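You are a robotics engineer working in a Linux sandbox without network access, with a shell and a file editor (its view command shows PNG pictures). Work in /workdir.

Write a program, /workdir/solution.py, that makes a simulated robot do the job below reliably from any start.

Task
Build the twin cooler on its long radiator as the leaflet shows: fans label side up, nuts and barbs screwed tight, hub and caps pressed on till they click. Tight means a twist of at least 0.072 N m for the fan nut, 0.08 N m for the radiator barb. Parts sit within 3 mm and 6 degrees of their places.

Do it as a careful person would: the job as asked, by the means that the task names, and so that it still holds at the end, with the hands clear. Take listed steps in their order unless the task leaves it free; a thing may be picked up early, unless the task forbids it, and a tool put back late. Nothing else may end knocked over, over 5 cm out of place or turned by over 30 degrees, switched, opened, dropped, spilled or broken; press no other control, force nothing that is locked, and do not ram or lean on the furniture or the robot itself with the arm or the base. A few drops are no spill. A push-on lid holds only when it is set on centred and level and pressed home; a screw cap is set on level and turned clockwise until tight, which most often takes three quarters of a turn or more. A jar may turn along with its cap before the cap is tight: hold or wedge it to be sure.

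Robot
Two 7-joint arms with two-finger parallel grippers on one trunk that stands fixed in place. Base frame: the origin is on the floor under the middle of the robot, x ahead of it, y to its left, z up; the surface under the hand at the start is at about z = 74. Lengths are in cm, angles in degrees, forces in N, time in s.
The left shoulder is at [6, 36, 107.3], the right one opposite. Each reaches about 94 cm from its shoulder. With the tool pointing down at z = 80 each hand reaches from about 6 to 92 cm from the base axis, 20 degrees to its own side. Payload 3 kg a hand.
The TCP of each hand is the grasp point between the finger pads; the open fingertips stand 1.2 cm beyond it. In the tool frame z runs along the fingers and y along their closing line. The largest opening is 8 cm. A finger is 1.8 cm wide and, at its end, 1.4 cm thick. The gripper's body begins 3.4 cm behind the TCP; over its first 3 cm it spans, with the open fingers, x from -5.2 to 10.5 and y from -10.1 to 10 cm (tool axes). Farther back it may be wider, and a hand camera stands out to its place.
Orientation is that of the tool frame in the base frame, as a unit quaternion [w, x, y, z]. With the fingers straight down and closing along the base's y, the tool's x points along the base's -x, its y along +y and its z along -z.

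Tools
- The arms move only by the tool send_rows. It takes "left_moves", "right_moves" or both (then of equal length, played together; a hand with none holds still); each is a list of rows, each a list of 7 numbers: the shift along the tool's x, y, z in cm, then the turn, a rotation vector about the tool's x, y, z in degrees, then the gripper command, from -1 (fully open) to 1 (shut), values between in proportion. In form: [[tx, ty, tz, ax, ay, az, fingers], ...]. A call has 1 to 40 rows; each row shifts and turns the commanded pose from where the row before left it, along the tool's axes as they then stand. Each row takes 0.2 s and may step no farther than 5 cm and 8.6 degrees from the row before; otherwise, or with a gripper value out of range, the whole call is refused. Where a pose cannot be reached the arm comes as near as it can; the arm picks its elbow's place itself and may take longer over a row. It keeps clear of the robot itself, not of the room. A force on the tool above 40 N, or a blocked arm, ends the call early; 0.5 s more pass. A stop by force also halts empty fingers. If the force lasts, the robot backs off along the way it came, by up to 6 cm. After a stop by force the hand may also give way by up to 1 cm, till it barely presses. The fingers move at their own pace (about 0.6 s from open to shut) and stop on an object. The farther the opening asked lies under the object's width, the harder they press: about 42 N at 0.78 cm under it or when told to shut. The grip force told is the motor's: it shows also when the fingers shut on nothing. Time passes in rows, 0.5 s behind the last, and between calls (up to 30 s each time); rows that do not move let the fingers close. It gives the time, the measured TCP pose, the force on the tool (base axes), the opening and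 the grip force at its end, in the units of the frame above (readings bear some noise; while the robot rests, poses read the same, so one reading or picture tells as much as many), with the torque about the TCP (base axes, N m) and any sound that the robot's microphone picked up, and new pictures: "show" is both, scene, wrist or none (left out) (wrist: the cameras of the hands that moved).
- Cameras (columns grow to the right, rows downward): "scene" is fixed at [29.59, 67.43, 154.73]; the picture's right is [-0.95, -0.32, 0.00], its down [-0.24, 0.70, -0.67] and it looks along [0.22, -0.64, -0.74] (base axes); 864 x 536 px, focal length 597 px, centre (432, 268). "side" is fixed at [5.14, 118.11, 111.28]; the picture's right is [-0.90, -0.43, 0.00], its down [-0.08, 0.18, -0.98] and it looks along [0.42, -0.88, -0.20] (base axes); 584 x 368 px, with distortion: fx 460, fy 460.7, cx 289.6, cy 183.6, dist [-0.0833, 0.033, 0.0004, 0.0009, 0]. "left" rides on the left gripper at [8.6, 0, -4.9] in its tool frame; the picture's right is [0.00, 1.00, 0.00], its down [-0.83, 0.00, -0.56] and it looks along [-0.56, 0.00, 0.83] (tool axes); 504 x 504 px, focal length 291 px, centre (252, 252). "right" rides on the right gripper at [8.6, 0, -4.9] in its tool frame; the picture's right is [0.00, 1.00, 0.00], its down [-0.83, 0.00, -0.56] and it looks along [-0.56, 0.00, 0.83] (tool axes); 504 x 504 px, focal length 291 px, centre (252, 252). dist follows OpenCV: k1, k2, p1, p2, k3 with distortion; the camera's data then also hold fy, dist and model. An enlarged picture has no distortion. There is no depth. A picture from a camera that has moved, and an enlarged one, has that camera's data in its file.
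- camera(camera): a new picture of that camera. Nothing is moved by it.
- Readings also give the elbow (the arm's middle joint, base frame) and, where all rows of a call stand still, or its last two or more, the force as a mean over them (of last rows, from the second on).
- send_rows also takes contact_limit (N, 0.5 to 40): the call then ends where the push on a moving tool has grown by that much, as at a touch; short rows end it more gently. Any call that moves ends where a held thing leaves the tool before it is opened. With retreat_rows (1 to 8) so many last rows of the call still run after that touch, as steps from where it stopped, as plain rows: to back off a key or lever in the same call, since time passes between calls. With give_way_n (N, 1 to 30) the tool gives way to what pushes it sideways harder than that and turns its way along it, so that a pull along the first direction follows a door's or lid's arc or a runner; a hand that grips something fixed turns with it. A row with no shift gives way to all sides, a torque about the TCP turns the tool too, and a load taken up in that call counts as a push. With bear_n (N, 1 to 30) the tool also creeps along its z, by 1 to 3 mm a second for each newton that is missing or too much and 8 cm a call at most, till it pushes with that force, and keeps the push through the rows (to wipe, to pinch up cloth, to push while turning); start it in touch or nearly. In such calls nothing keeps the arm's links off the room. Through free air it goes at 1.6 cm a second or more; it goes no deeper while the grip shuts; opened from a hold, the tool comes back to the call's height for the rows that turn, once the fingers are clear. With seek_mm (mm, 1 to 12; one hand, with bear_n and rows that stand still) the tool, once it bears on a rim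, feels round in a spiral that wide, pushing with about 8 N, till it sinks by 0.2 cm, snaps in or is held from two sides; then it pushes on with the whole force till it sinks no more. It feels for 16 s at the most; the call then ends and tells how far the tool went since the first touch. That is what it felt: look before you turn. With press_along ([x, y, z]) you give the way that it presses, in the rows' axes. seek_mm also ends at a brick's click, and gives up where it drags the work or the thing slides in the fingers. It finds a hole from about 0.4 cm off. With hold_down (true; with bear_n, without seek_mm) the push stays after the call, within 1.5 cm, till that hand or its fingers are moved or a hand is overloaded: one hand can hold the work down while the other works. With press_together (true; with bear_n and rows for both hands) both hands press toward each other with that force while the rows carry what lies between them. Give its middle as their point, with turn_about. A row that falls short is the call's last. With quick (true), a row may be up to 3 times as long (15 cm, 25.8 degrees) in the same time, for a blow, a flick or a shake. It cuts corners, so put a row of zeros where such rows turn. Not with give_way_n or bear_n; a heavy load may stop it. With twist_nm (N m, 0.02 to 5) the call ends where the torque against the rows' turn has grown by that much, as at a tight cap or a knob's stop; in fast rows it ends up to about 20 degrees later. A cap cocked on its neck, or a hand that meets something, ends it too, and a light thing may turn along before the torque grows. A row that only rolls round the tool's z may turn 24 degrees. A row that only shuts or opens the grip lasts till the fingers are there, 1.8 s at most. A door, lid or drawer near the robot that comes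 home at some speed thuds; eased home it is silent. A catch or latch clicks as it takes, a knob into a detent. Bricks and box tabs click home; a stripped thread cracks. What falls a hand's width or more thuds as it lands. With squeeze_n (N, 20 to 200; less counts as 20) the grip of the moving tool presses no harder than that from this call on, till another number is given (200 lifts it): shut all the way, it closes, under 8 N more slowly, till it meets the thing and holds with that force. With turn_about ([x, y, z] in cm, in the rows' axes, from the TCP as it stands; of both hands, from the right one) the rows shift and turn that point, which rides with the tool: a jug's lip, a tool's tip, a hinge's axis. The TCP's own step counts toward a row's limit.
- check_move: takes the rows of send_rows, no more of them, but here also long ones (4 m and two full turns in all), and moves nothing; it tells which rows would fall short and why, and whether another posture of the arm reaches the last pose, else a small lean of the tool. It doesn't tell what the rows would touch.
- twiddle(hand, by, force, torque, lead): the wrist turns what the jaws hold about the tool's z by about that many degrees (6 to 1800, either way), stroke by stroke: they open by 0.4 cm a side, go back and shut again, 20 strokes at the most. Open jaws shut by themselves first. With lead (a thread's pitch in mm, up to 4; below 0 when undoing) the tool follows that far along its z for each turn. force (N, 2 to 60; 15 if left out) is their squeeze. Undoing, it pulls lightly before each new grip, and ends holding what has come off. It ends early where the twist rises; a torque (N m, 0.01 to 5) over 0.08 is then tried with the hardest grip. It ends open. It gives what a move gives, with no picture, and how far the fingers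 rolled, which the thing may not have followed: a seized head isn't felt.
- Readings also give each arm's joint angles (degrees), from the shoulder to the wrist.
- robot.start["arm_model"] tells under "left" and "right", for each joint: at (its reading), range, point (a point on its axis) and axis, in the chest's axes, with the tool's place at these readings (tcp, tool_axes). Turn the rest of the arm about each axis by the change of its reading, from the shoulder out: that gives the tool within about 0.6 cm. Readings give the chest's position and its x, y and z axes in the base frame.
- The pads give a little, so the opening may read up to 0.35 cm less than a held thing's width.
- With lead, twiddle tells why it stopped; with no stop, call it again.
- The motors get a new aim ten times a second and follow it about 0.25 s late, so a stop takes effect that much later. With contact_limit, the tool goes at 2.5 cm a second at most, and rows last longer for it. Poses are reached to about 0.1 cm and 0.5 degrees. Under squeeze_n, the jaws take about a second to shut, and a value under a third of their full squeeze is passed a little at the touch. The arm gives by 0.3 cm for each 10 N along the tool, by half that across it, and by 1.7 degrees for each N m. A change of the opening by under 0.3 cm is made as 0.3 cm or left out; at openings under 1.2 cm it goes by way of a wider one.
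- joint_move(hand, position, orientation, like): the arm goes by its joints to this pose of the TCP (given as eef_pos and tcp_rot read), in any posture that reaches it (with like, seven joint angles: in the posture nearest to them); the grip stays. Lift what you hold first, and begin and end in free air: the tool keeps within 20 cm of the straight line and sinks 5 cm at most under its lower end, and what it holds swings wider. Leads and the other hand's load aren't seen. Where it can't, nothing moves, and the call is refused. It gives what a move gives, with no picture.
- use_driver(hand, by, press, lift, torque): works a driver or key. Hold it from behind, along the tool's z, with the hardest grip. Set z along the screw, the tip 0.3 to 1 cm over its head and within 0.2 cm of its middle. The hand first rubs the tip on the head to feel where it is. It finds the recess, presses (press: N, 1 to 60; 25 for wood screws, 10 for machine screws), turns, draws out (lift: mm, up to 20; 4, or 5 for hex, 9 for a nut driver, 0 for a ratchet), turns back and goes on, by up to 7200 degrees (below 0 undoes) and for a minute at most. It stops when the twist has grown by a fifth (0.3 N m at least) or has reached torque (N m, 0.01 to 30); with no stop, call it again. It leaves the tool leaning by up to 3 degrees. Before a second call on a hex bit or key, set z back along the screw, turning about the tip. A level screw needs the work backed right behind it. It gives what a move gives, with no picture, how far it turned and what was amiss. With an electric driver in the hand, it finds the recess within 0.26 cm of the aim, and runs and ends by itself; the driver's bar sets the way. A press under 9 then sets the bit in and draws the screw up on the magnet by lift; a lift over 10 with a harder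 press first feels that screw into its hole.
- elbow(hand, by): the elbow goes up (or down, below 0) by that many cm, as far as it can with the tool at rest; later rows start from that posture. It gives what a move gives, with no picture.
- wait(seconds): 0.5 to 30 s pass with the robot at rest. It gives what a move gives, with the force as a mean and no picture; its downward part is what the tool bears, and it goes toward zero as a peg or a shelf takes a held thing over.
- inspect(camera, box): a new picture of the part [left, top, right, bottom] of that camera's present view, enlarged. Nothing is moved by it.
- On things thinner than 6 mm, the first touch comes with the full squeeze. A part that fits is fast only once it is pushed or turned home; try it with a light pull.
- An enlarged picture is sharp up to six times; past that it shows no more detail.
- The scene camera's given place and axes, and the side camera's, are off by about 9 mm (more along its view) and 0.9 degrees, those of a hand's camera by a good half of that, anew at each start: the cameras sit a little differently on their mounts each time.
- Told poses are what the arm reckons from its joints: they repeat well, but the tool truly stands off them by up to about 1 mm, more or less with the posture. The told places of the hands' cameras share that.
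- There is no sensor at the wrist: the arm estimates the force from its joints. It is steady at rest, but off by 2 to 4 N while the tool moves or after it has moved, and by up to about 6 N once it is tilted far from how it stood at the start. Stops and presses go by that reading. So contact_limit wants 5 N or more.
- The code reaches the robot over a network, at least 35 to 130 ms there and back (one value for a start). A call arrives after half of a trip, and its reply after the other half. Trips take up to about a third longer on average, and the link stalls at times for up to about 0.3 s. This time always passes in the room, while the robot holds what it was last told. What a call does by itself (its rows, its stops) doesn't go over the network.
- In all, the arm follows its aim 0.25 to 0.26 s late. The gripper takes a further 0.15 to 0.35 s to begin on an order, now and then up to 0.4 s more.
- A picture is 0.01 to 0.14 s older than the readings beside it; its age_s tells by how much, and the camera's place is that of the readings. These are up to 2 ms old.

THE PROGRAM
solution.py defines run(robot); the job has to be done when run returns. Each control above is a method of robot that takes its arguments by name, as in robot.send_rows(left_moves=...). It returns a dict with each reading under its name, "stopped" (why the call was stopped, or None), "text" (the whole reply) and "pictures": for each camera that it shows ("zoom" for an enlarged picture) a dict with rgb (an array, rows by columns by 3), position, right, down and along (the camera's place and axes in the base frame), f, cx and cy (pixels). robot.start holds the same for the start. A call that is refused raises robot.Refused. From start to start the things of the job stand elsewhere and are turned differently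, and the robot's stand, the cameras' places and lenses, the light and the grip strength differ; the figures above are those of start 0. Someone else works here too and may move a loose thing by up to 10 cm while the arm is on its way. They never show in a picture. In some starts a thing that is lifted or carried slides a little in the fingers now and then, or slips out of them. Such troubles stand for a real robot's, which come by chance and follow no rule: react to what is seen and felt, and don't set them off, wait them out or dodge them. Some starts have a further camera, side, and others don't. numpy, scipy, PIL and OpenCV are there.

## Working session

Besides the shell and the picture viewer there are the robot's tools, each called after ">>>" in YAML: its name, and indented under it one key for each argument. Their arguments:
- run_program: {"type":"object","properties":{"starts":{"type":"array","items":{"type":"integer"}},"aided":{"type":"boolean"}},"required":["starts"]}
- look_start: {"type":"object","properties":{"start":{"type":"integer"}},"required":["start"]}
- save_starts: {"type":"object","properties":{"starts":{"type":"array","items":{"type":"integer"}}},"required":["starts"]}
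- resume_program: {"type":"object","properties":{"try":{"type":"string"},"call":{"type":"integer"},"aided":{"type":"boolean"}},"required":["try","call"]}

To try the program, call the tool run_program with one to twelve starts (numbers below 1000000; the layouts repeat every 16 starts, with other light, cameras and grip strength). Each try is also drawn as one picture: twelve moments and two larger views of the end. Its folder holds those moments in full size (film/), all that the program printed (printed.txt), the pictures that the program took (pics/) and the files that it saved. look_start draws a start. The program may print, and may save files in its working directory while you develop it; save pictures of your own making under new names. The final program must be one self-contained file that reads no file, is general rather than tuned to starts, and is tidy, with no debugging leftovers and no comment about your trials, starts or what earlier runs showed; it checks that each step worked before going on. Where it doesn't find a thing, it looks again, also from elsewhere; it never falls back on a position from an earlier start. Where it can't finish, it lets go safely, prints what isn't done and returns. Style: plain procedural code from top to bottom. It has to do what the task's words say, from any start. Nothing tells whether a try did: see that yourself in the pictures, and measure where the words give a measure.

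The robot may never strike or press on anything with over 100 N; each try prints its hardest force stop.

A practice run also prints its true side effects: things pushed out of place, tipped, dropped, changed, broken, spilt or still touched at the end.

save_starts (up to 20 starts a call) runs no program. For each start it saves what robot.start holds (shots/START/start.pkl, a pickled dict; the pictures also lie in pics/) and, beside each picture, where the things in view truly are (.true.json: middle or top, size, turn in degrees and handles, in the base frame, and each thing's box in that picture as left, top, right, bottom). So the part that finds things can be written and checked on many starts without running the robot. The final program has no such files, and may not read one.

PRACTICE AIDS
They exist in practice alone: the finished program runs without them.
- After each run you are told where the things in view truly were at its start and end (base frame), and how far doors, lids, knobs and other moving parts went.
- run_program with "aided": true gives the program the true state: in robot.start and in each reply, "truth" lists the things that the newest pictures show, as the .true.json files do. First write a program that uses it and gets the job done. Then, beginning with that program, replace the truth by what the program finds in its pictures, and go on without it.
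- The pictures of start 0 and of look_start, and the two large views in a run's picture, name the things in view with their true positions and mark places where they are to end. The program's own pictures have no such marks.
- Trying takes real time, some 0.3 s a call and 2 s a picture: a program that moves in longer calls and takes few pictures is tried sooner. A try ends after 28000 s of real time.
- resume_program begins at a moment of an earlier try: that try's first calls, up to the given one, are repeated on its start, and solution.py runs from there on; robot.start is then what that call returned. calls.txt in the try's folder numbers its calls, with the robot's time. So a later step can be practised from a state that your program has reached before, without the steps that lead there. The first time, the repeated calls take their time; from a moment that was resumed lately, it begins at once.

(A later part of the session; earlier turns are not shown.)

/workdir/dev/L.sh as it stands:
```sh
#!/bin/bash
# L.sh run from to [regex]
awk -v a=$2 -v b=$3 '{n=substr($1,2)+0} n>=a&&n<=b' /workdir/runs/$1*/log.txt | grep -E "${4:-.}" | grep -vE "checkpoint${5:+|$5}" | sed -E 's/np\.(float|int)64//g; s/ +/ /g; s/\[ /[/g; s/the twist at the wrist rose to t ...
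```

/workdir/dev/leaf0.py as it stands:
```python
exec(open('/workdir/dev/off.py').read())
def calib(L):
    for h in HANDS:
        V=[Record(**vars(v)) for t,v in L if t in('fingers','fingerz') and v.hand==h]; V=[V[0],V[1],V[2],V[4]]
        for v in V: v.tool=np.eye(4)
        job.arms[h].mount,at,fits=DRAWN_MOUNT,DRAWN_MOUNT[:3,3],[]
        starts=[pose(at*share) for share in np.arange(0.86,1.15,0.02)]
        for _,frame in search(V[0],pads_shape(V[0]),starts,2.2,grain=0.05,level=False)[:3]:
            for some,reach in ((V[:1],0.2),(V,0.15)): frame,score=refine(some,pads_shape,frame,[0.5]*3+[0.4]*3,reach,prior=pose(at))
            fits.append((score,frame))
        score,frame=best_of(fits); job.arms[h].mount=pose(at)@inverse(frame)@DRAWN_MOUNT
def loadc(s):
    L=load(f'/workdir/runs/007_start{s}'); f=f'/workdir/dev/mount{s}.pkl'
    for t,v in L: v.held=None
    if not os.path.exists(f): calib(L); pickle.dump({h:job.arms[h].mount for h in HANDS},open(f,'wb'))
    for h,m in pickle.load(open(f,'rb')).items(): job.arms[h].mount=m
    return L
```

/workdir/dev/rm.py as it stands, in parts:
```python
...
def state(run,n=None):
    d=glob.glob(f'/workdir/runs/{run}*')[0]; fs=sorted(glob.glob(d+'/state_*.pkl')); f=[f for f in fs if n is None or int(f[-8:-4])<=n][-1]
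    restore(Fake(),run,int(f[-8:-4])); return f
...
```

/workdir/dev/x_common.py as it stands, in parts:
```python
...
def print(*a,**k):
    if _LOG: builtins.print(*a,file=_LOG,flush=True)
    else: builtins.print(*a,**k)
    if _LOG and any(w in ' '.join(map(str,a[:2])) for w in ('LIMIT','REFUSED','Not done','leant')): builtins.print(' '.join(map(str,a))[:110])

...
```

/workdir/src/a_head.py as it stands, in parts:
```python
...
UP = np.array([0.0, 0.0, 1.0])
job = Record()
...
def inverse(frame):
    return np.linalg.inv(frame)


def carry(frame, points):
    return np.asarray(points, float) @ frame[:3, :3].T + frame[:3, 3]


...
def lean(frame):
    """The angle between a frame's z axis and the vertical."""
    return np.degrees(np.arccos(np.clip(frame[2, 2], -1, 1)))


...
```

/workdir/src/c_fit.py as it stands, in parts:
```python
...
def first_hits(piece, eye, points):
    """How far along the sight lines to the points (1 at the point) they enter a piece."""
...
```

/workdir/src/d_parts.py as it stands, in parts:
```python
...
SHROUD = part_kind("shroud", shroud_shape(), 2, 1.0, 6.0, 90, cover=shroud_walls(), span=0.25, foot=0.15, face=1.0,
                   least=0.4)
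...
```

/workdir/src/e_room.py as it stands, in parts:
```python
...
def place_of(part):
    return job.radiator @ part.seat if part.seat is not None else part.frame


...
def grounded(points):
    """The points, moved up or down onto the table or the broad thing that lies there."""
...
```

```bash
cd /workdir; d=runs/024_start139; ls $d | grep -v '^v0\|^v1\|state_\|near_' ; sed -n '700,722p' $d/calls.txt | cut -c1-260; ls $d/film; ls $d/pics | wc -l; W=220 dev/L.sh 024_start139 50 64 . 'cand|ends'; grep -h "TRUE" $d/log.txt | head -1
```

```text
calls.txt
film
film.png
log.txt
pics
printed.txt
solution.py
survey_0054.pkl
survey_0095.pkl
survey_0822.pkl
survey_0861.pkl
survey_0900.pkl
survey_0939.pkl
survey_0978.pkl
survey_1017.pkl
survey_1056.pkl
survey_1095.pkl
700 1034.7 s twiddle
701 1039.0 s send_rows
702 1047.4 s twiddle
703 1051.8 s send_rows
704 1060.1 s twiddle
705 1064.5 s send_rows
706 1072.8 s twiddle
707 1077.2 s send_rows
708 1085.7 s twiddle
709 1090.0 s send_rows
710 1098.4 s twiddle
711 1102.7 s send_rows
712 1111.5 s twiddle
713 1115.9 s send_rows
714 1133.7 s twiddle
715 1137.2 s send_rows
716 1138.8 s twiddle
717 1140.0 s send_rows
718 1140.7 s send_rows
719 1140.8 s camera
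720 1141.6 s send_rows
721 1145.5 s joint_move
722 1149.6 s joint_move
00_0s.png
01_67s.png
02_133s.png
03_209s.png
04_344s.png
05_549s.png
06_885s.png
07_1090s.png
08_1205s.png
09_1287s.png
10_1401s.png
11_1493s.png
1184
[54] radiator fits [0.46 0.55 0.55 0.82 0.99 0.99 0.99 0.49]
[54] leaflet 0.25 [82.72 1.08 73.88 0. 0. 6. ] [82.68 3.91 73.78 0.07 0.07 7.19]
[54] corner 1.31 [37.92 -52.93 74. 0. 0. 0. ]
[54] strip 0.68 [60.38 33.01 74.01 -0.06 0.10 -0.03]
[54] strip 0.79 [60.47 -39.98 73.98 0.03 0.03 0.01]
[61] SETBACK the right hand was stopped on its way
[62] TRUE [('diator', [64.6, -2.4, 77.7], -93.0), ('r barb', [56.6, -40.3, 75.4], -147.0), ('r barb', [81.3, -40.7, 75.0], 28.0)]
[62] TRUE [('diator', [64.6, -2.4, 77.7], -93.0), ('r barb', [56.6, -40.3, 75.4], -147.0), ('r barb', [81.3, -40.7, 75.0], 28.0)]
```

```bash
cd /workdir; W=200 dev/L.sh 024_start131 80 280 . 'cand|ends' | head -70
```

```text
[92] study barb 0.03 0.01 [69.89 9.25 74.96] 89.99
[92] study barb 0.03 0.01 [69.89 9.25 74.96] 89.99
[92] SETBACK the barb is not where it was
[93] TRUE [('diator', [54.4, -2.8, 77.7], -97.0), ('r barb', [65.9, 17.6, 75.0], 146.0), ('r barb', [68.3, -43.4, 75.0], 85.0)]
[102] truth [([65.9, 17.6, 75.0], [2.0, 2.0, 2.9], 146.0), ([68.3, -43.4, 75.0], [2.0, 2.0, 2.9], 85.0)]
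[102] near barb [67.98 11.99 74. ] [((0.21), [66.0, 17.4, 75.0], 90), ((0.18), [57.8, 18.5, 77.5], 90), ((0.16), [56.4, 22.1, 77.5], 90)]
[110] study barb 0.34 0.18 [66.67 18.56 74.93 ] 90.02
[110] study barb 0.34 0.18 [66.67 18.56 74.93 ] 90.02
[110] plan barb ['left', 'right'] left ('left', 'shift', (2), (7.5))
[115] hover shift [66.11 17.73 75.32 56.01 0. 0. ] 0.57 [0.01 -0.05 -0.09 -0.09 -0.22 3.13]
[118] shut 1.83 2.0 [-0.01 -0. 0.00]
[120] grip barb 0.5 [0.02 0.00 0.00 0.11 0.26 -0.08] 89.60
[125] grip barb 0.52 [0.00 0.00 -0.00 0.26 0.41 0.02] 89.45
[126] set [70.19 44.32 75.33 60. -0.49 -0.00] True [-0.1, 0.1, 0.3] 89.57
[138] study barb 0.51 0.15 [70.37 45.46 74.84] 90.01
[138] study barb 0.51 0.15 [70.37 45.46 74.84] 90.01
[138] plan barb ['left', 'right'] left ('left', 'turn', (1), (4.21))
[143] hover turn [69.51 43.97 75.46 -119.99 47. 0. ] 0.25 [0.01 -0.00 0.04 -0.90 -0.09 -11.50]
[146] shut 1.84 2.0 [0.06 -0.02 0.02]
[148] grip barb 0.29 [-0.22 -0.04 0.4 -0.61 0.12 0.16 ] 90.12
[154] grip barb 0.38 [0. -0.00 0.02 -0.26 -1.11 -0.22] 10.72
[155] set [70.48 44.77 76.19 -120. -31. 0.32] False [0.3, 1.0, 2.0] 10.78
[167] study barb 0.40 0.14 [70.41 44.43 73.84] 0.03
[167] study barb 0.40 0.14 [70.41 44.43 73.84] 0.03
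[167] plan barb ['left', 'right'] left ('left', 'fit', 0, (-0.85))
[172] hover fit [70.41 44.43 75.59 79.93 -0.03 -0.01] 0.55 [-0.00 0.06 0.08 -0.03 -0.05 0.47]
[175] shut 1.86 2.0 [0.00 -0.01 -0.00]
[177] grip barb 0.71 [-0.02 0.00 0.01 0.25 -0.43 0.00] 0.55
[181] grip barb 0.72 [-0.02 -0.00 0.00 -0.05 -0.25 0.36] 0.60
[186] radiator 5 0.07 [-0.02 0.17 0.29 0.21 -0.15 0.13] 74.17
[190] refind [0.55 0.55 0.45 0.55 0.45 0.18] [0.11 0.18 0.11 0.02 -0.25 0.09]
[193] grip barb 0.71 [0.00 -0. -0.00 -0.10 0.06 0.37] 0.03
[198] radiator 5 0.09 [-0.12 -0.09 0.04 0.07 -0.02 0.06] 74.03
[201] refind [0.56 0.56 0.46 0.56 0.46 0.18] [0.01 -0.00 -0.00 -0.00 0.00 -0.02]
[204] grip barb 0.70 [0.00 0.00 -0.00 0.01 -0.02 0.33] 0.20
[209] radiator 5 0.09 [-0.12 -0.11 0.04 0.07 -0.05 0.10] 74.03
[212] refind [0.55 0.55 0.44 0.55 0.44 0.19 ] [-0.03 0.02 0.00 0.00 -0.01 0. ]
[212] SETBACK the barb could not be brought over its place
[213] TRUE [('diator', [54.4, -2.8, 77.7], -97.0), ('r barb', [27.0, 48.0, 111.9], 83.0), ('r barb', [68.3, -43.4, 75.0], 85.0)]
[217] grip barb 0.66 [0.01 0.00 -0.00 0.03 0.12 0.03 ] 0.11
[218] set [69.89 49.96 75.61 20. 0.84 -0.01 ] False [0.2, 2.0, -0.3] 0.23
[229] study barb 0.47 0.16 [70.02 50.03 73.92 ] 0.01
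[229] study barb 0.47 0.16 [70.02 50.03 73.92 ] 0.01
[229] plan barb ['left', 'right'] left ('left', 'fit', 0, (-0.89))
[234] hover fit [70.02 50.03 75.67 96.25 -0.00 -0.01] 0.52 [-0.00 -0.02 0.00 0.02 -0.06 0.80]
[237] shut 1.86 2.0 [-0.03 0.01 0.05]
[239] grip barb 0.72 [-0.00 -0. -0.02 0.03 -0.24 0.12] 0.29
[243] grip barb 0.70 [-0.02 -0.00 0.00 -0.09 -0.36 0.29] 0.39
[248] radiator 5 0.09 [-0.07 -0.13 0.06 0.11 -0.01 0.09] 74.05
[251] refind [0.55 0.55 0.45 0.55 0.45 0.19] [0.00 -0.02 0.00 -0.00 -0.00 0.01]
[254] grip barb 0.70 [-0.02 0. -0.01 -0.02 -0.01 0.45] 0.15
[259] radiator 5 0.09 [-0.10 -0.16 -0.02 0.00 0.01 0.02] 73.97
[262] refind [0.56 0.56 0.46 0.56 0.46 0.19] [0.01 0.01 0.00 0.00 0.00 -0.02]
[265] grip barb 0.68 [0.02 -0.00 0.13 0.10 0.21 -0.09] 0.21
[270] radiator 5 0.09 [-0.11 -0.14 -0. -0.01 0.02 0.06] 73.99
[273] refind [0.55 0.55 0.46 0.55 0.45 0.18] [0.00 -0.01 -0.01 0.00 -0.00 0. ]
[273] SETBACK the barb could not be brought over its place
[274] TRUE [('diator', [54.4, -2.8, 77.7], -97.0), ('r barb', [27.0, 48.0, 111.5], 15.0), ('r barb', [68.3, -43.4, 75.0], 85.0)]
[278] grip barb 0.66 [0.01 0.00 0.13 -0.02 0.30 -0.01] 0.22
[279] set [71.91 35.97 75.95 20. 0.35 0.07] False [-0.2, 1.0, 0.1] 0.28
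```

```bash
cd /workdir; grep -h "radiator fits" runs/024*/log.txt runs/02[23]*/log.txt; W=200 dev/L.sh 024_start131 50 92 . 'ends' | head -50
```

```text
[55] radiator fits [0.572 1.032 1.032 0.514 0.482 0.63  0.629 0.801]
[56] radiator fits [0.426 0.567 0.566 0.7   0.938 0.938 0.938 0.412]
[56] radiator fits [0.409 0.573 0.571 0.683 0.876 0.876 0.875 0.476]
[54] radiator fits [0.411 0.469 0.471 0.562 0.465 0.485 0.469 0.387]
[55] radiator fits [0.494 0.694 0.695 0.91  1.172 1.173 1.172 0.598]
[54] radiator fits [0.501 0.594 0.594 0.569 0.887 0.887 0.888 0.534]
[56] radiator fits [0.437 0.536 0.537 0.768 0.462 0.914 0.913 0.399]
[55] radiator fits [0.611 0.997 0.997 0.479 0.39  0.54  0.501 0.781]
[56] radiator fits [0.514 0.65  0.649 0.649 1.056 1.056 1.056 0.533]
[54] radiator fits [0.465 0.554 0.556 0.823 0.999 0.999 0.999 0.497]
[56] radiator fits [0.633 0.654 0.935 0.57  0.575 1.083 1.083 1.083]
[56] radiator fits [0.361 0.483 0.483 0.723 0.61  0.888 0.888 0.445]
[56] radiator fits [0.443 0.618 0.617 0.821 0.663 1.062 1.062 0.426 0.233 0.153 0.167 0.129 0.14  0.178 0.184 0.179]
[54] radiator fits [0.427 0.568 0.566 0.667 0.509 0.914 0.914 0.495 0.125 0.128 0.153 0.119 0.14  0.137 0.143 0.107]
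[56] radiator fits [0.441 0.537 0.537 0.659 0.897 0.897 0.897 0.443 0.231 0.223 0.173 0.183 0.191 0.171 0.211 0.267]
[56] radiator fits [0.321 0.516 0.514 0.502 0.832 0.832 0.833 0.356 0.192 0.155 0.165 0.138 0.133 0.149 0.195 0.163]
[56] radiator fits [0.484 0.484 0.632 0.633 0.895 0.896 0.499 0.499 0.113 0.125 0.13  0.184 0.178 0.173 0.161 0.141]
[56] radiator fits [0.54  0.539 0.778 0.475 0.391 0.397 0.977 0.977 0.178 0.175 0.129 0.149 0.098 0.142 0.13  0.181]
[54] radiator fits [0.519 0.846 0.846 0.566 0.453 0.563 0.606 0.6  ]
[56] radiator fits [0.426 0.6   0.599 0.578 1.005 1.006 1.004 0.369]
[56] radiator fits [0.508 0.651 0.652 0.738 0.647 0.953 0.954 0.568]
[55] radiator fits [0.47  0.486 0.608 0.608 0.985 0.985 0.512 0.505]
[56] radiator fits [0.47  0.535 0.533 0.65  0.867 0.867 0.867 0.519]
[57] radiator fits [0.513 0.642 0.64  0.56  0.51  0.961 0.96  0.556]
[54] radiator fits [0.523 0.509 0.495 0.5   0.445 0.866 0.866 0.866]
[55] radiator fits [0.611 0.61  0.61  0.595 0.509 1.008 1.008 0.553]
[56] radiator fits [0.694 1.129 1.129 0.604 0.427 0.611 0.617 0.869]
[57] radiator fits [0.46  0.634 0.634 0.711 0.478 0.952 0.952 0.475]
[54] radiator fits [0.41 0.46 0.47 0.56 0.46 0.48 0.46 0.38]
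[54] leaflet 0.26 [71.45 -17.36 73.88 0. 0. 12. ] [72.01 -18.26 74.14 -0.12 -0.13 10.96 ]
[54] corner 1.29 [28.41 -52.96 74. 0. 0. 0. ]
[54] strip 0.74 [50.61 -39.99 74.01 0.07 -0.05 -0.00]
[54] strip 0.77 [50.77 32.89 73.76 0.00 -0.05 0.05]
[54] cand fan [56.6 -26.8] 0.97 0.55 0.02
[54] cand fan [55.6 21.8] 0.97 0.68 0.06
[54] cand shroud [37.4 -11.4] 0.65 0.47 0.10
[54] cand shroud [38. 3.] 0.60 0.41 0.05
[54] cand shroud [57.4 -25.6] 0.20 0.38 0.01
[54] cand shroud [62.2 -47. ] 0.20 0.11 0.01
[54] cand shroud [54.4 -39.2] 0.18 0.11 0.00
[54] cand guard [37.4 -28.2] 0.84 0.34 0.03
[54] cand guard [37. 21.2] 0.79 0.39 0.03
[54] cand guard [70.6 18.2] 0.54 0.02 0.00
[54] cand guard [59.4 32.4] 0.53 0.08 0.00
[54] cand guard [56.4 -19.6] 0.31 0.12 0.00
[54] cand hub [48.2 38.4] 0.92 0.75 90.00
[54] cand hub [48.4 40.2] 0.76 0.55 90.0
[54] cand hub [47.6 36.8] 0.48 0.43 89.99
[54] cand hub [49.8 39.2] 0.20 0.17 90.00
[54] cand cap [39.8 -39.4] 0.99 0.74 89.99
[54] cand cap [31. -40.] 0.97 0.57 89.99
[54] cand cap [39.8 -46.6] 0.96 0.67 89.99
[54] cand cap [49. -36.8] 0.94 0.59 89.99
[54] cand nut [70.4 25.4] 0.99 0.60 0.01
[54] cand nut [70.8 18.4] 0.98 0.57 0.01
[54] cand nut [55.4 39.2] 0.95 0.59 179.99
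[54] cand nut [59.4 32.6] 0.87 0.60 0.00
[54] cand nut [57. -19.4] 0.32 0.36 90.00
[54] cand nut [55.2 -19. ] 0.19 0.38 90.00
[54] cand nut [55.6 -46.2] 0.14 0.29 89.99
[54] cand barb [68. -43.2] 0.81 0.55 90.01
[54] cand barb [55.6 -46.4] 0.66 0.22 0.00
[54] cand barb [64.2 30.6] 0.3 0.17 90.00
[54] cand barb [57.4 30. ] 0.27 0.12 90.00
[54] cand barb [59.4 30.2] 0.26 0.20 89.99
[63] study barb 0.52 0.19 [55.51 -45.93 75.02] 89.97
[63] study barb 0.52 0.19 [55.51 -45.93 75.02] 89.97
[63] plan barb ['left', 'right'] right ('right', 'shift', (2), (8.31))
[67] hover shift [55.62 -46.92 75.34 -83.66 0. 0. ] 0.63 [0.04 -0.00 -0.02 -0.32 -0.00 7.30]
[70] shut 1.84 2.0 [0.00 -0.01 -0.00]
[72] grip barb 0.64 [0.00 -0. -0.00 0.19 0.01 0.15] 89.98
[78] grip barb 0.54 [-0.00 -0.00 0.01 0.07 0.00 0.26] 90.14
[79] set [67.91 11.55 75.32 80. -0.23 -0.08] True [1.5, -3.6, 1.5] 89.89
[92] study barb 0.03 0.01 [69.89 9.25 74.96] 89.99
[92] study barb 0.03 0.01 [69.89 9.25 74.96] 89.99
[92] SETBACK the barb is not where it was
```

```bash
cd /workdir; W=200 dev/L.sh 024_start128 180 430 . 'cand|ends' | head -60
```

```text
[180] shut 2.81 2.85 [0.04 0.01 0.02]
[182] grip barb 0.77 [0.02 0.00 0.00 0.05 1.12 0.23] 90.13
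[187] grip barb 0.50 [-0.13 -0.02 0.08 -1.52 0.25 -0.89] 88.13
[188] set [44.14 -13.75 75.67 60. 30.12 -0.24] False [-0.8, 1.3, -0.4] 88.04
[199] study barb 0.27 0.20 [44.41 -15.46 76.03] 90.00
[199] study barb 0.27 0.20 [44.41 -15.46 76.03] 90.00
[199] plan barb ['left', 'right'] right ('right', 'turn', (1), (4.19))
[204] hover turn [43.05 -14.41 76.49 142.21 47. 0. ] 0.18 [-0.01 -0.00 0.02 1.32 -0.08 -21.49]
[207] shut 1.15 2.0 [0.02 -0.00 0.01]
[208] SETBACK the barb was not gripped
[209] TRUE [('diator', [65.5, -8.7, 77.7], 85.0), ('r barb', [69.3, 4.8, 78.7], 116.0), ('r barb', [43.6, -15.7, 75.0], -132.0)]
[220] study barb 0.25 0.19 [44.40 -16.78 76.01] 89.98
[220] study barb 0.25 0.19 [44.40 -16.78 76.01] 89.98
[220] plan barb ['left', 'right'] right ('right', 'turn', (1), (4.23))
[225] hover turn [43.04 -15.73 76.48 142.29 47. 0. ] 0.25 [0.16 -0.01 -0.04 2.87 0.24 8.25]
[228] shut 1.81 2.0 [-0.04 -0.01 0.03 ]
[230] grip barb 0.64 [-0.67 0.01 0.58 1.64 0.80 -1.13] 90.8
[236] grip barb 0.70 [-0.03 0.00 0.02 -0.03 0.23 0.07] 12.97
[237] set [45.19 -14.45 76.15 160. -31. -0.94] False [1.1, 1.3, -0.1] 13.04
[249] study barb 0.19 0.13 [44.03 -14.29 77.76] 179.95
[249] study barb 0.19 0.13 [44.03 -14.29 77.76] 179.95
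[249] SETBACK the barb is not where it was
[250] TRUE [('diator', [65.5, -8.7, 77.7], 85.0), ('r barb', [69.3, 4.8, 78.7], 116.0), ('r barb', [44.4, -14.1, 75.4], -94.0)]
[259] truth [([69.3, 4.8, 78.7], [2.0, 2.0, 2.9], 116.0), ([44.4, -14.1, 75.4], [2.0, 2.0, 2.9], -94.0)]
[259] near barb [44.01 -14.00 75. ] [((0.13), [47.5, -27.2, 75.5], 90), ((0.12), [31.9, -6.5, 74.8], 100), ((0.11), [45.8, -27.7, 75.5], 90)]
[293] refind [0.66 0.66 0.66 0.66 0.66 0.47] [-0.06 -0.08 0.02 0.05 0.11 0.16]
[302] study barb 0.22 0.14 [44.21 -14.20 76.99 ] 178.07
[302] study barb 0.22 0.14 [44.21 -14.20 76.99 ] 178.07
[302] SETBACK the barb is not where it was
[303] TRUE [('diator', [65.5, -8.7, 77.7], 85.0), ('r barb', [69.3, 4.8, 78.7], 116.0), ('r barb', [44.4, -14.1, 75.4], -94.0)]
[312] truth [([69.3, 4.8, 78.7], [2.0, 2.0, 2.9], 116.0), ([44.4, -14.1, 75.4], [2.0, 2.0, 2.9], -94.0)]
[312] near barb [44.48 -14.15 75. ] [((0.11), [39.5, -27.0, 75.5], 173), ((0.11), [48.7, -4.8, 76.0], 90), ((0.09), [32.7, -6.6, 75.0], 90)]
[345] refind [0.66 0.66 0.66 0.66 0.46 0.66] [-0.02 0.00 -0.00 0.00 -0.00 0.00]
[354] study barb 0.13 0.03 [37.57 60.27 74.95 ] 90.01
[354] study barb 0.13 0.03 [37.57 60.27 74.95 ] 90.01
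[354] SETBACK the barb is not where it was
[355] TRUE [('diator', [65.5, -8.7, 77.7], 85.0), ('r barb', [69.3, 4.8, 78.7], 116.0), ('r barb', [44.4, -14.1, 75.4], -94.0)]
[364] truth [([69.3, 4.8, 78.7], [2.0, 2.0, 2.9], 116.0), ([44.4, -14.1, 75.4], [2.0, 2.0, 2.9], -94.0)]
[364] near barb [38.75 57.39 74. ] [((0.11), [51.0, 58.9, 74.4], 84), ((0.09), [41.1, 59.0, 74.3], 81), ((0.07), [35.8, 69.7, 75.2], 77)]
[397] refind [0.65 0.65 0.65 0.65 0.65 0.47 ] [0.02 -0.00 0.00 0.00 0.00 -0.00]
[406] study barb 0.21 0.14 [44.23 -14.18 76.99] 177.29
[406] study barb 0.21 0.14 [44.23 -14.18 76.99] 177.29
[406] SETBACK the barb is not where it was
[407] TRUE [('diator', [65.5, -8.7, 77.7], 85.0), ('r barb', [69.3, 4.8, 78.7], 116.0), ('r barb', [44.4, -14.1, 75.4], -94.0)]
[416] truth [([69.3, 4.8, 78.7], [2.0, 2.0, 2.9], 116.0), ([44.4, -14.1, 75.4], [2.0, 2.0, 2.9], -94.0)]
[416] near barb [44.47 -14.14 75. ] [((0.16), [40.0, -27.7, 75.0], 90), ((0.11), [43.3, -27.2, 75.5], 90), ((0.1), [39.8, -1.3, 75.0], 90)]
[425] study barb 0.18 0.19 [43.08 -31.05 75.04 ] 91.07
[425] study barb 0.18 0.19 [43.08 -31.05 75.04 ] 91.07
[425] SETBACK the barb is not where it was
[426] TRUE [('diator', [65.5, -8.7, 77.7], 85.0), ('r barb', [69.3, 4.8, 78.7], 116.0), ('r barb', [44.4, -14.1, 75.4], -94.0)]
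```

```bash
cd /workdir; cat > /tmp/a.py <<'EOF'
exec(open('/workdir/dev/rm.py').read())
print(state('024_start128',260))
for p in job.parts: print(p.kind.name, None if place_of(p) is None else (place_of(p)[:3,3].round(1), round(lean(place_of(p)))))
print(grounded(np.array([44.4,-14.1,74.])))
for p in job.parts:
    if p.kind is SHROUD:
        f=place_of(p); pt=np.array([[44.4,-14.1,74.]])
        print([first_hits(pc,carry(inverse(f),pt[0]+5000*UP),carry(inverse(f),pt)) for pc in p.kind.bulk], len(p.kind.bulk))
EOF
python3 /tmp/a.py; sed -n 1,40p dev/sv.py
```

```text
/workdir/runs/024_start128/state_0251.pkl
fan (array([ 60.5, -33.3,  74. ]), 0)
fan (array([61. , 17.4, 74. ]), 0)
shroud (array([ 44.8, -13.7,  74. ]), 0)
shroud (array([44.4,  0.3, 74. ]), 0)
guard (array([ 45.1, -31.8,  74. ]), 0)
guard (array([42.9, 14.4, 74. ]), 0)
hub (array([75.6, 34.4, 74.8]), 90)
cap (array([ 42.1, -41.7,  74.6]), 90)
cap (array([ 36. , -35.2,  74.6]), 90)
cap (array([ 65.9, -53.1,  74.6]), 90)
cap (array([ 46.5, -49.9,  74.6]), 90)
nut (array([37.4, 24.7, 75.6]), 180)
nut (array([36. , 34.3, 75.6]), 180)
nut (array([53.5, 33.7, 74. ]), 0)
nut (array([35.1,  2.3, 75. ]), 0)
barb None
barb (array([69.3,  4.8, 77.2]), 0)
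[ 44.4 -14.1  75. ]
[array([inf]), array([inf]), array([inf]), array([inf]), array([inf]), array([1.]), array([inf]), array([inf]), array([inf]), array([inf]), array([inf]), array([inf])] 12
[array([inf]), array([inf]), array([inf]), array([inf]), array([inf]), array([inf]), array([inf]), array([inf]), array([inf]), array([inf]), array([inf]), array([inf])] 12
exec(open('/workdir/dev/leaf0.py').read())
N={'radiator barb':'barb','fan hub':'hub','fan shroud':'shroud','radiator fan':'fan','finger guard':'guard','fan nut':'nut','stud cap':'cap'}
def old_views(s):
    L=loadc(s); R=[v for t,v in L if t=='rad']; ahead=[R[3],R[9]]+[job.arms[h].lens for h in HANDS]
    views=[v for t,v in L if t=='quad']
    for v in views+ahead: blot(v,finger_pieces(v.opening),v.tool)
    job.parts=[]; job.mistakes=[]
    return views,ahead
def compare(s):
    T=truth(s); bad=[]
    for t in T:
        if t['name'] in N:
            P=[p for p in job.parts if p.kind.name==N[t['name']]]
            d=min([length(middle_of(p.kind,p.frame)[:2]-t['centre'][:2]) for p in P],default=99)
            if d>0.35: bad.append((N[t['name']],t['centre'],round(d,2)))
        else: print('  rad err',carry(job.radiator,(0.6,0,0))[:2]-t['centre'][:2],round(wrap(bearing(job.radiator[:3,0])-t['yaw']),2))
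    print('  found',len(job.parts),'bad',bad)
```

```bash
cd /workdir; W=200 dev/L.sh 024_start138 60 275 . 'cand|ends' | head -60; W=200 dev/L.sh 024_start141 900 975 . 'cand|ends|twiddle' | head -60
```

```text
[64] study barb 0.43 0.15 [70.63 -29.77 74.95] 89.98
[64] study barb 0.43 0.15 [70.63 -29.77 74.95] 89.98
[64] plan barb ['left', 'right'] right ('right', 'turn', (1), (4.62))
[69] hover turn [70.83 -31.44 75.67 -83.08 41. 0. ] 0.54 [-0.00 0.00 -0.00 -0.27 0.06 -1.46]
[72] shut 1.83 2.0 [0.01 -0.03 0.00]
[74] grip barb 0.59 [-0.02 -0.02 -0.01 -1.17 1.05 1.12] 91.12
[76] NOT ARRIVED right [0.06 0.05 -0.03 0.19 -0.19 -0.01] [0.4, -2.2, -0.3] ['time: 89.5', "right joints allow a turn about the tool's z of: [70.0, -310.0]", 'stopped in row 3 (right hand): the held t
[76] SETBACK the barb slipped out
[77] TRUE [('diator', [57.3, -3.4, 77.7], -95.0), ('r barb', [69.6, -40.5, 75.9], -91.0), ('r barb', [76.5, -44.3, 75.0], -32.0)]
[86] truth [([72.6, -34.3, 75.0], [2.0, 2.0, 2.9], -122.0), ([89.3, -51.9, 75.0], [2.0, 2.0, 2.9], 141.0)]
[86] near barb [70.84 -31.07 74. ] [((0.43), [72.7, -34.4, 75.0], 90), ((0.2), [59.1, -39.9, 75.8], 0), ((0.17), [57.0, -24.4, 77.9], 180)]
[94] study barb 0.47 0.15 [71.46 -33.55 74.96] 89.98
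[94] study barb 0.47 0.15 [71.46 -33.55 74.96] 89.98
[94] plan barb ['left', 'right'] right ('right', 'turn', (1), (3.43))
[98] hover turn [72.84 -34.43 75.51 147.71 -31. 0. ] 0.42 [0.01 -0.01 0.01 -0.11 -0.04 -0.52]
[101] shut 1.83 2.0 [0.01 -0.04 0.01 ]
[103] grip barb 0.53 [0.01 -0.01 0.02 -0.05 0.15 -0.06] 89.81
[109] grip barb 0.59 [0.03 0.00 -0.01 -0.21 -0.50 -0.28] 12.54
[110] set [72.26 -30.44 75.89 -60. 47. -0.02] False [1.4, -0.5, -0.1] 12.33
[122] study barb 0.40 0.13 [72.24 -30.32 74.00] 0.08
[122] study barb 0.40 0.13 [72.24 -30.32 74.00] 0.08
[122] plan barb ['left', 'right'] right ('right', 'fit', 0, (-0.94))
[126] hover fit [72.23 -30.31 75.75 69.17 0.03 -0.07] 0.47 [0.00 0.03 0.00 0.00 -0.04 -2.07]
[129] shut 1.83 2.0 [0.03 -0.04 -0.00]
[131] grip barb 0.70 [-0.01 -0.00 0.02 0.12 -0.32 0.39] 0.37
[135] grip barb 0.68 [0.02 -0. 0.11 -0.18 -0.59 0.10] 0.91
[140] radiator 5 0.61 [0.01 -0.11 0.10 -0.08 0.05 0.02 ] 73.97
[140] way right [53.65 -16.85 78.86 187.27 0.38 0.15] 130
[142] grip barb 0.72 [-0.00 0.00 0.00 -0.13 0.25 -0.24 ] 0.22
[147] radiator 5 0.57 [0.02 0.05 -0. 0.08 -0.05 -0.04] 73.97
[149] set on barb 0.43 False [0.3, -1.4, 1.0]
[150] twiddle 0.33 None 2 [-0.00 -0.03 0.36 -119.96 -0.47 -0.73 ] 2.96
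[152] twiddle 0.66 None 2 [0.00 -0.03 0.31 -119.80 -0.22 0.12] 2.96
[154] twiddle 1.0 None 2 [0.02 -0.01 0.3 -119.96 0.19 0.12] 2.96
[156] twiddle 1.33 None 2 [0.04 -0.01 0.27 -120.12 -0.28 -0.19 ] 2.96
[158] twiddle 1.66 None 2 [0.05 0.00 0.22 -119.96 0.12 0.22] 2.96
[160] twiddle 2.0 None 2 [0.03 -0.08 0.17 -119.70 0.06 -0.09] 2.96
[162] twiddle 2.33 None 2 [0.09 0.05 0.12 -120.37 0.25 0.03 ] 2.96
[164] twiddle 2.66 None 2 [0.06 -0.02 0.08 -119.70 -0.12 -0.22] 2.96
[166] twiddle 2.89 TQ 3 [-0.04 0.04 0.12 -118.30 -0.09 -0.06] 2.96
[168] twiddle 2.90 TQ 2 [-0.01 0.04 -0.02 -3.68 -0.11 -0.00] 2.96
[180] study barb 0.00 0.00 [73.69 -42.14 75.00] 89.99
[180] study barb 0.00 0.00 [73.69 -42.14 75.00] 89.99
[180] SETBACK the barb is not where it was
[181] TRUE [('diator', [57.3, -3.4, 77.7], -95.0), ('r barb', [53.5, -16.9, 78.7], 81.0), ('r barb', [89.3, -51.9, 75.0], 141.0)]
[190] truth [([53.5, -16.9, 78.7], [2.0, 2.0, 2.9], 81.0), ([89.3, -51.9, 75.0], [2.0, 2.0, 2.9], 141.0)]
[190] near barb [73.13 -41.29 74. ] [((0.42), [60.3, -33.1, 77.5], 104), ((0.28), [60.4, -33.6, 77.9], 0), ((0.18), [62.9, -40.2, 75.9], 167)]
[195] study barb 0.22 0.12 [59.15 -31.46 77.56] 89.99
[195] study barb 0.22 0.12 [59.15 -31.46 77.56] 89.99
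[195] SETBACK the barb is not where it was
[196] TRUE [('diator', [57.3, -3.4, 77.7], -95.0), ('r barb', [53.5, -16.9, 78.7], 81.0), ('r barb', [89.3, -51.9, 75.0], 141.0)]
[204] truth [([53.5, -16.9, 78.7], [2.0, 2.0, 2.9], 81.0), ([89.3, -51.9, 75.0], [2.0, 2.0, 2.9], 141.0)]
[204] near barb [73.13 -41.29 74. ] [((0.28), [63.5, -27.0, 77.5], 90), ((0.14), [60.5, -42.7, 75.0], 90), ((0.14), [63.1, -27.2, 77.5], 90)]
[209] study barb 0.16 0.10 [62.08 -24.32 77.56] 89.98
[209] study barb 0.16 0.10 [62.08 -24.32 77.56] 89.98
[209] SETBACK the barb is not where it was
[210] TRUE [('diator', [57.3, -3.4, 77.7], -95.0), ('r barb', [53.5, -16.9, 78.7], 81.0), ('r barb', [89.3, -51.9, 75.0], 141.0)]
[218] truth [([53.5, -16.9, 78.7], [2.0, 2.0, 2.9], 81.0), ([89.3, -51.9, 75.0], [2.0, 2.0, 2.9], 141.0)]
[218] near barb [73.13 -41.29 74. ] [((0.21), [58.8, -40.1, 75.4], 90), ((0.19), [63.0, -40.2, 75.9], 167), ((0.19), [60.2, -42.1, 75.0], 90)]
[226] study barb 0.19 0.10 [58.15 -40.09 77.20] 179.99
[918] study nut 0.65 0.10 [79.01 30.13 73.89 ] 0.03
[918] study nut 0.65 0.10 [79.01 30.13 73.89 ] 0.03
[918] plan nut ['left', 'right'] left ('left', 'fit', 0, (-1.0))
[922] hover fit [79.01 30.14 75.69 -19.17 -0.02 -0.02] 0.70 [0.01 -0.00 -0.02 0.05 0.06 -0.88]
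[925] shut 1.71 1.8 [-0.00 -0.03 -0.02]
[927] grip nut 0.77 [0.03 -0.00 -0.04 -0.39 0.08 0.54] 0.43
[932] grip nut 0.86 [-0.00 0.01 0.00 0.38 0.11 -0.13] 0.38
[937] radiator 5 0.48 [-0.03 0.07 -0.17 0.12 0.29 0.14] 73.85
[937] way left [68.87 -13.77 82.34 43.50 -0.42 -0.20] 280
[939] grip nut 0.86 [0.00 0. 0. -0.02 -0.08 -0.34 ] 0.80
[944] radiator 5 0.49 [0.00 -0.08 0.08 -0.92 0.10 0.28] 73.94
[946] set on nut 0.63 False [1.9, -0.8, -0.7]
[947] sought 0.63 [0.08 0.12 0.63 1.56 0.02 -0.33] ["left joints allow a turn about the tool's z of: [0.0, 0.0]", 'the left tool went since the first touch: [0.12, 0.15, -0.01]']
[949] grip nut 0.84 [0.06 0.01 -0.00 1.32 0.27 -0.19] 0.14
[954] radiator 5 0.35 [-0.17 0.1 -0.11 0.71 -0.31 0.67] 73.82
[956] NOT ARRIVED left [-0.00 0.26 -1.42 -0.03 0.21 -0.60] [1.1, 1.5, -2.2] ['time: 1870.1', 'left hand out of reach, approached as far as the arm can: row 1 (row 1: the arm is stretched; short by 1.6
[956] set on nut 1.02 False [1.1, 1.5, -2.2]
[957] sought 0.84 [0.10 0.31 0.84 0.60 0.22 -0.33] ["left joints allow a turn about the tool's z of: [0.0, -10.0]", 'the left tool went since the first touch: [0.25, 0.17, 0.0]']
[959] grip nut 0.84 [-0.00 -0.00 -0.00 -0.28 0.24 -0.02] 1.03
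[964] radiator 5 0.21 [-0.16 0.04 0.32 -0.02 -0.26 -0.81] 74.14
[964] SETBACK the radiator is not where it was
[965] TRUE [('diator', [64.3, -2.7, 77.7], -92.0), ('an nut', [70.0, 8.9, 81.5], -137.0), ('an nut', [58.6, -13.2, 81.5], 63.0), ('an nut', [59.5, 9.3, 81.5], 127.0), ('an nut', [69.2, -12.9, 82.6], 2
[966] SETBACK there is no free way for the left hand
[967] SETBACK there is no free way for the left hand
[968] SETBACK there is no free way for the left hand
```

```bash
cd /workdir; W=170 dev/L.sh 024_start129 405 500 . 'cand|ends|TRUE|study' | head -40; W=170 dev/L.sh 024_start140 380 440 . 'cand|ends|TRUE|study' | head -40
```

```text
[412] truth [([44.6, -4.1, 74.5], [12.0, 11.9, 1.0], 93.0), ([65.6, -7.0, 77.5], [12.0, 11.9, 1.0], 89.0)]
[412] near shroud [45.17 -7.04 74. ] [((0.87), [44.5, -4.1, 74.4], 0), ((0.07), [50.1, 7.0, 78.0], 22)]
[416] plan shroud ['left', 'right'] left ('left', 'fit', 0, (-0.41))
[419] hover fit [44.83 -9.71 75.32 -177.05 -0.05 -0.01] 0.68 [-0.01 0.02 -0.01 0.02 0.02 0.09]
[422] shut 0.21 0.25 [-0.08 0.00 0.02]
[426] grip shroud 0.70 [-0.02 0.02 0.00 0.00 -0.13 -0.02] 0.21
[427] SETBACK the shroud could not be brought over its place
[435] grip shroud 0.69 [-0.01 0.01 -0.00 -0.42 -0.01 0.04] 0.38
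[436] set [49.96 -17.80 75.48 -180. 0.09 0.03] False [-1.1, 1.5, -2.3] 0.40
[442] plan shroud ['left', 'right'] left ('left', 'fit', 0, (-0.95))
[446] hover fit [50.00 -17.71 75.32 -180.07 -0.00 -0.00] 0.71 [-0.02 0.02 -0.06 0.05 0.03 0.00]
[449] shut 0.21 0.25 [-0.01 -0.01 -0.02]
[453] grip shroud 0.67 [0.00 0.02 0.03 -0.09 -0.16 -0.04] 0.19
[454] SETBACK the shroud could not be brought over its place
[462] grip shroud 0.67 [0.00 -0.00 -0.00 -0.32 0.00 -0.03 ] 0.44
[463] set [55.71 -17.03 75.38 -100. 0.24 -0.07] False [-0.9, 1.4, -0.8] 0.45
[469] plan shroud ['left', 'right'] left ('left', 'fit', 0, (-1.0))
[473] hover fit [55.47 -17.00 75.32 -99.78 0. 0.00] 0.59 [0.01 0.02 -0.06 0.02 0.00 0.16]
[476] shut 0.21 0.25 [0.00 0.02 0.00]
[480] grip shroud 0.68 [-0.02 0.02 0.00 -0.03 -0.08 -0.14] 0.09
[481] SETBACK the shroud could not be brought over its place
[489] grip shroud 0.68 [-0.00 -0.01 0.00 -0.38 -0.04 -0.05] 0.44
[490] set [52.02 -21.43 75.42 -160. 0.19 0.04] False [-1.8, 0.6, -1.1] 0.49
[496] plan shroud ['left', 'right'] left ('left', 'fit', 0, (-1.0))
[499] hover fit [51.97 -21.31 75.32 19.98 0.00 0.00] 0.65 [0.01 0.00 -0.05 -0.02 0.04 -0.01]
[382] plan shroud ['left', 'right'] left ('left', 'fit', 0, (-0.14))
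[386] hover fit [42.55 -7.38 75.32 1.82 0.01 0.00] 0.72 [0.02 0. -0.02 0.06 0.10 -0.03 ]
[389] shut 0.2 0.25 [0.05 0.02 0.02]
[393] grip shroud 0.67 [-0.00 0.02 0.00 -0.20 -0.14 0.04] 0.27
[394] SETBACK the shroud could not be brought over its place
[402] grip shroud 0.72 [-0.03 -0.00 0.04 -0.25 -0.08 -0.06] 0.43
[403] set [45.99 -8.56 75.45 -20. -0.09 0.09] False [-1.1, 2.2, 0.1] 0.27
[408] plan shroud ['left', 'right'] left ('left', 'fit', 0, (-0.58))
[411] hover fit [45.89 -8.61 75.32 -20.10 0.00 0.00] 0.78 [-0.00 -0.02 -0.05 0.19 -0.08 -0.03]
[414] shut 0.2 0.25 [0.03 -0.05 0.05]
[418] grip shroud 0.73 [-0.03 0.02 0.01 -0.13 -0.32 -0.10] 0.24
[419] SETBACK the shroud could not be brought over its place
[427] grip shroud 0.72 [0.00 -0.00 0.01 -0.52 0.00 0.00] 0.65
[428] set [71.94 31.46 75.49 -20. 0.08 0.30] False [-0.5, 0.5, -0.8] 0.55
[433] plan shroud ['left', 'right'] left ('left', 'fit', 0, (-1.0))
[437] hover fit [75.16 24.14 75.32 69.88 -0.00 -0.00] 0.78 [-0.02 -0.05 -0.00 0.10 -0.13 0.04]
[440] shut 0.2 0.25 [0.02 0.01 -0.00]
```

```bash
cd /workdir; W=260 dev/L.sh 024_start130 1085 1150 . 'cand|ends|TRUE|study' | head -40; W=200 dev/L.sh 024_start133 375 395 . 'cand|ends|TRUE|study'; W=300 dev/L.sh 024_start140 140 160 . 'cand|ends|TRUE|study'; sed -n 55,62p runs/024_start139/calls.txt
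```

```text
[1085] set on cap 0.43 False [1.4, 1.2, 1.1]
[1087] grip cap 0.18 [0.11 0.08 0.89 1.80 -1.10 -0.10] 2.29
[1087] pressed True -1.13 [2.1, 0.0, 1.0]
[1097] plan cap ['left', 'right'] left ('left', 'turn', (1), (6.52))
[1101] hover turn [59.18 -29.57 75.46 -176.52 47. 0. ] 0.85 [-0.00 -0. 0.01 0.06 -0.01 -21.09]
[1104] shut 1.09 1.2 [0.01 -0.01 0.04]
[1106] grip cap 0.9 [0.06 -0.00 -0.01 0.05 -0.61 0.10] 89.37
[1109] REFUSED left [58.12 -27.34 89.15 -100. -31. -0.12] [47.16 54.60 -0. 66.95 35.90 44.56 -75.77] it found no way there; nothing moved
[1109] SETBACK the left arm would not swing
[1113] REFUSED left [48.44 -31.22 91.74 60. 43. 0.16] [51.23 49.54 -0. 72.79 52.58 53.24 79.97] it found no way there; nothing moved
[1113] SETBACK the left arm would not swing
[1116] HARD send_rows the left forearm leant on something, up to 23 N L [49.1 72.8 -1.6 54.6 -45.8 23.3 -112.7] R [-2.6 -64.1 0.1 160.1 0.1 83.9 -2.6]
[1117] grip cap 0.91 [0.00 0.00 -0.00 0.11 0.12 0.09] 82.55
[1118] HARD send_rows the left forearm leant on something, up to 45 N L [48.9 73.3 -1.4 53.7 -45.6 23.3 -112.9] R [-2.6 -64.1 0. 160.1 0.1 83.9 -2.6]
[1118] NOT ARRIVED left [2.15 0.21 -1.84 -0.45 0.99 -0.45] [-0.4, 0.9, -2.4] ['time: 2317.9', "left joints allow a turn about the tool's z of: [100.0, -270.0]", 'the left forearm leant on something, up to 45 N', 'hardest press of base, trunk or arm so far: 45 
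[1118] set [63.22 -27.72 75.65 -200. 39. -0.04] True [-0.4, 0.9, -2.4] 82.81
[1119] HARD send_rows the left forearm leant on something, up to 6 N L [48.9 73.4 -1.2 53.5 -45.5 23.8 -113.4] R [-2.6 -64.1 0.1 160.1 0.1 84. -2.6]
[1128] plan cap ['left', 'right'] left ('right', 'turn', (1), (7.66))
[1138] plan cap ['left', 'right'] right ('right', 'turn', (1), (6.72))
[1143] hover turn [64.34 -29.89 75.64 169.38 47. 0. ] 0.85 [-0.01 -0.00 0.05 0.35 0.11 -4.09 ]
[1146] shut 1.07 1.2 [0.01 0.01 -0.06]
[1148] grip cap 0.89 [0.09 0.00 -0.04 0.04 -0.80 -0.09] 89.20
[375] grip shroud 0.76 [0.00 0.00 -0.00 -0.02 0.10 -0.02] 0.29
[380] radiator 5 0.55 [0.00 0.00 -0.00 -0.11 0.06 -0.00] 73.93
[382] set on shroud -0.09 False [-5.3, -0.9, 7.7]
[387] radiator 3 0.55 [-0.02 0.02 0.00 0.08 -0.10 0.13] 73.93
[388] fitted shroud 0.77 [-0.03 0.04 -0.08 -0.14 -0.36 -0.23]
[391] REFUSED left [44.15 -23.71 86.15 14.09 34. 0. ] [49.85 53.00 0. 69. 31.09 76.62 51.53] it found no way there; nothing moved
[391] SETBACK the left arm would not swing
[140] twiddle 2.92 TQ 3 [-0.09 0.05 0.00 -89.99 -0. 0. ] 2.97
[142] twiddle 2.93 TQ 2 [0.02 -0.00 -0.01 -3.91 -0.10 -0.12] 2.97
[153] plan barb ['right'] right ('right', 'shift', (2), (8.02))
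[157] SETBACK the right hand was stopped on its way
55 61.2 s joint_move
56 63.4 s send_rows
57 63.5 s inspect
58 64.4 s send_rows
59 65.7 s joint_move
60 67.0 s joint_move
61 68.1 s send_rows
62 68.2 s camera
```

```bash
cd /workdir; awk 'NR%4==0' /tmp/mon.txt | tail -18 | tr '\n' ';'; echo; for s in 129 130 132 137 140; do awk '{print $4}' runs/024_start$s/calls.txt | sort | uniq -c | tr '\n' ' '; stat -c %y runs/024_start$s/log.txt | cut -c12-19; done; for s in 128 131 135 138 139 141 133; do stat -c %y runs/024_start$s/log.txt | cut -c12-19;  stat -c %y runs/024_start$s/state_0000.pkl | cut -c12-19; done | tr '\n' ' '
```

```text
00:56 467 0.38;01:04 369 0.07;01:12 909 0.23;01:20 2565 0.57;01:28 2585 2.08;01:36 2567 1.91;01:44 2589 1.77;01:52 2408 0.82;02:00 1806 0.02;02:08 1815 0.30;02:16 1698 0.08;02:24 1676 0.04;02:32 1675 0.13;02:40 1492 0.13;02:48 1492 0.21;02:56 1519 0.35;03:04 788 0.28;03:12 356 0.04;
    131 camera     407 inspect     239 joint_move     608 send_rows      88 twiddle 03:04:01
    114 camera     370 inspect     218 joint_move     567 send_rows     101 twiddle 02:59:29
    113 camera     376 inspect     213 joint_move     546 send_rows      98 twiddle 03:10:02
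    109 camera     351 inspect     205 joint_move     524 send_rows      95 twiddle 02:59:27
    128 camera     413 inspect     214 joint_move     549 send_rows      91 twiddle 02:58:55
01:54:44 01:13:01 01:57:47 01:13:00 01:55:35 01:11:09 01:44:23 01:11:07 02:13:55 01:11:11 02:37:15 01:12:01 03:09:43 01:12:01 
```

```bash
cd /workdir; W=170 dev/L.sh 024_start133 1372 1745 'set on|sought|pressed|radiator|SETB|way|TRUE' | head -60
```

```text
[1372] SETBACK the cap slipped out
[1373] TRUE [('diator', [57.9, -14.6, 77.7], -92.0), ('ud cap', [60.7, -40.1, 74.7], 117.0), ('ud cap', [63.2, -13.4, 81.5], 145.0)]
[1406] radiator 2 0.33 [-0.19 -0.21 -0.17 -0.43 0.00 -0.20] 73.84
[1406] way right [63.08 -14.98 82.48 100.15 -0.80 0.18 ] 20
[1410] radiator 2 0.33 [-0.26 -0.05 -0.06 0.04 0.00 -0.07] 73.77
[1412] set on cap 1.19 False [-0.8, -0.9, 1.4]
[1418] radiator 4 0.35 [-0.26 -0.07 0.28 0.29 -0.01 2.12] 74.05
[1420] set on cap 1.46 False [0.3, -0.7, 1.8]
[1426] radiator 4 0.33 [-0.04 0.13 -0.04 -0.00 0.00 -2.10] 74.01
[1428] set on cap 1.47 False [0.0, 0.6, 1.3]
[1432] radiator 2 0.33 [0.13 0.05 -0.09 -0.00 0.00 0.02 ] 73.92
[1434] set on cap 1.56 False [-1.9, 0.2, 1.9]
[1434] SETBACK the cap did not go on
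[1435] TRUE [('diator', [57.9, -14.6, 77.7], -92.0), ('ud cap', [63.0, -14.2, 83.0], -63.0), ('ud cap', [63.2, -13.4, 81.5], 145.0), ('ud cap', [52.7, -13.0, 81.5], -74.0
[1468] radiator 2 0.33 [-0.25 -0.12 0.10 0.11 -0.01 -0.23] 74.02
[1468] way right [62.95 -14.35 82.39 91.65 -0.63 -0.00] 20
[1475] radiator 5 0.25 [-0.21 0.03 -0.02 0.02 0.10 -3.35] 74.00
[1477] set on cap 1.49 False [-0.4, -0.7, 0.8]
[1481] radiator 2 0.30 [-0.22 0.03 -0.04 -0.01 -0.09 -0.77] 73.96
[1483] set on cap 1.49 False [-0.1, -0.5, 1.0]
[1490] radiator 5 0.22 [0.11 0.16 0.03 -0.04 0.01 -2.65] 73.99
[1490] SETBACK the radiator is not where it was
[1491] TRUE [('diator', [57.9, -14.6, 77.7], -92.0), ('ud cap', [62.9, -14.0, 83.2], 173.0), ('ud cap', [63.2, -13.4, 81.5], 145.0), ('ud cap', [52.7, -13.0, 81.5], -74.0
[1528] radiator 5 0.56 [0.29 0.01 0.13 -0.19 -0.05 2.19] 74.09
[1528] way right [62.84 -14.09 82.42 100.01 -0.98 -0.10] 20
[1532] radiator 2 0.4 [-0.00 -0.04 -0.01 0.34 0.06 2.10] 74.08
[1534] set on cap 1.41 False [1.3, 1.1, -0.3]
[1538] radiator 2 0.40 [-0.20 -0.06 -0.14 -0.17 0.00 0.03] 73.93
[1540] set on cap 1.55 False [-0.2, 1.5, 2.1]
[1544] radiator 2 0.41 [-0.01 0.01 0.00 0.09 0.00 -0.02] 73.94
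[1546] set on cap 1.58 False [-0.2, 2.1, 0.3]
[1550] radiator 2 0.45 [-0.05 -0.05 -0.03 -0.18 0.00 0.03] 73.90
[1552] set on cap 1.61 False [-0.9, 1.5, 0.2]
[1552] SETBACK the cap did not go on
[1553] TRUE [('diator', [57.9, -14.6, 77.7], -92.0), ('ud cap', [62.9, -13.6, 83.0], 59.0), ('ud cap', [63.2, -13.4, 81.5], 144.0), ('ud cap', [52.7, -13.0, 81.5], -74.0)
[1586] radiator 2 0.41 [-0.26 -0.03 0.09 0.15 -0.01 -0.25] 73.99
[1586] way right [62.81 -13.78 82.37 99.51 -0.68 0.43] 20
[1590] radiator 2 0.45 [0.04 0.03 0.13 0.20 -0.01 -0.04] 74.13
[1592] set on cap 1.34 False [-1.0, -0.9, 2.7]
[1596] radiator 2 0.44 [-0.08 -0.01 -0.06 -0.09 0.01 0.00] 74.06
[1598] set on cap 1.43 False [-1.9, 0.5, 1.6]
[1602] radiator 2 0.45 [0.05 -0.00 0.04 0.00 -0.00 0.01] 74.11
[1604] set on cap 1.38 False [-0.3, 0.3, 1.0]
[1608] radiator 2 0.39 [0.21 0.08 0.06 0.25 -0.00 -0.03] 74.17
[1610] set on cap 1.28 False [-1.2, 1.1, 1.6]
[1610] SETBACK the cap did not go on
[1611] TRUE [('diator', [57.9, -14.6, 77.7], -92.0), ('ud cap', [62.8, -13.6, 83.0], 17.0), ('ud cap', [63.2, -13.4, 81.5], 145.0), ('ud cap', [52.7, -13.0, 81.5], -74.0)
[1647] radiator 4 0.39 [0.12 -0.05 -0.22 -0.47 0.00 -0.03 ] 73.94
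[1647] way right [62.77 -13.80 82.68 91.55 -0.52 -0.59] 20
[1651] radiator 2 0.42 [-0.10 0.01 0.02 0.07 0.00 -0.21] 73.97
[1653] set on cap 1.50 False [-2.3, 1.1, 1.3]
[1657] radiator 2 0.34 [0.03 -0.03 0.02 0.02 -0.00 0.64] 74.00
[1659] set on cap 1.48 False [-1.0, -0.1, 0.2]
[1663] radiator 2 0.39 [-0.13 -0.04 0.01 -0.03 -0.00 0.58] 74.01
[1665] set on cap 1.47 False [-1.1, 0.4, 0.4]
[1669] radiator 2 0.33 [0.10 0.04 -0.09 -0.08 0.00 -0.23 ] 73.91
[1671] set on cap 1.58 False [-1.8, 1.4, 2.6]
[1671] SETBACK the cap did not go on
[1672] TRUE [('diator', [57.9, -14.6, 77.7], -92.0), ('ud cap', [62.9, -13.6, 83.0], -71.0), ('ud cap', [63.2, -13.4, 81.5], 145.0), ('ud cap', [52.7, -13.0, 81.5], -74.0
[1705] radiator 2 0.44 [-0.25 -0.03 0.06 0.11 -0.00 0.23] 73.97
```

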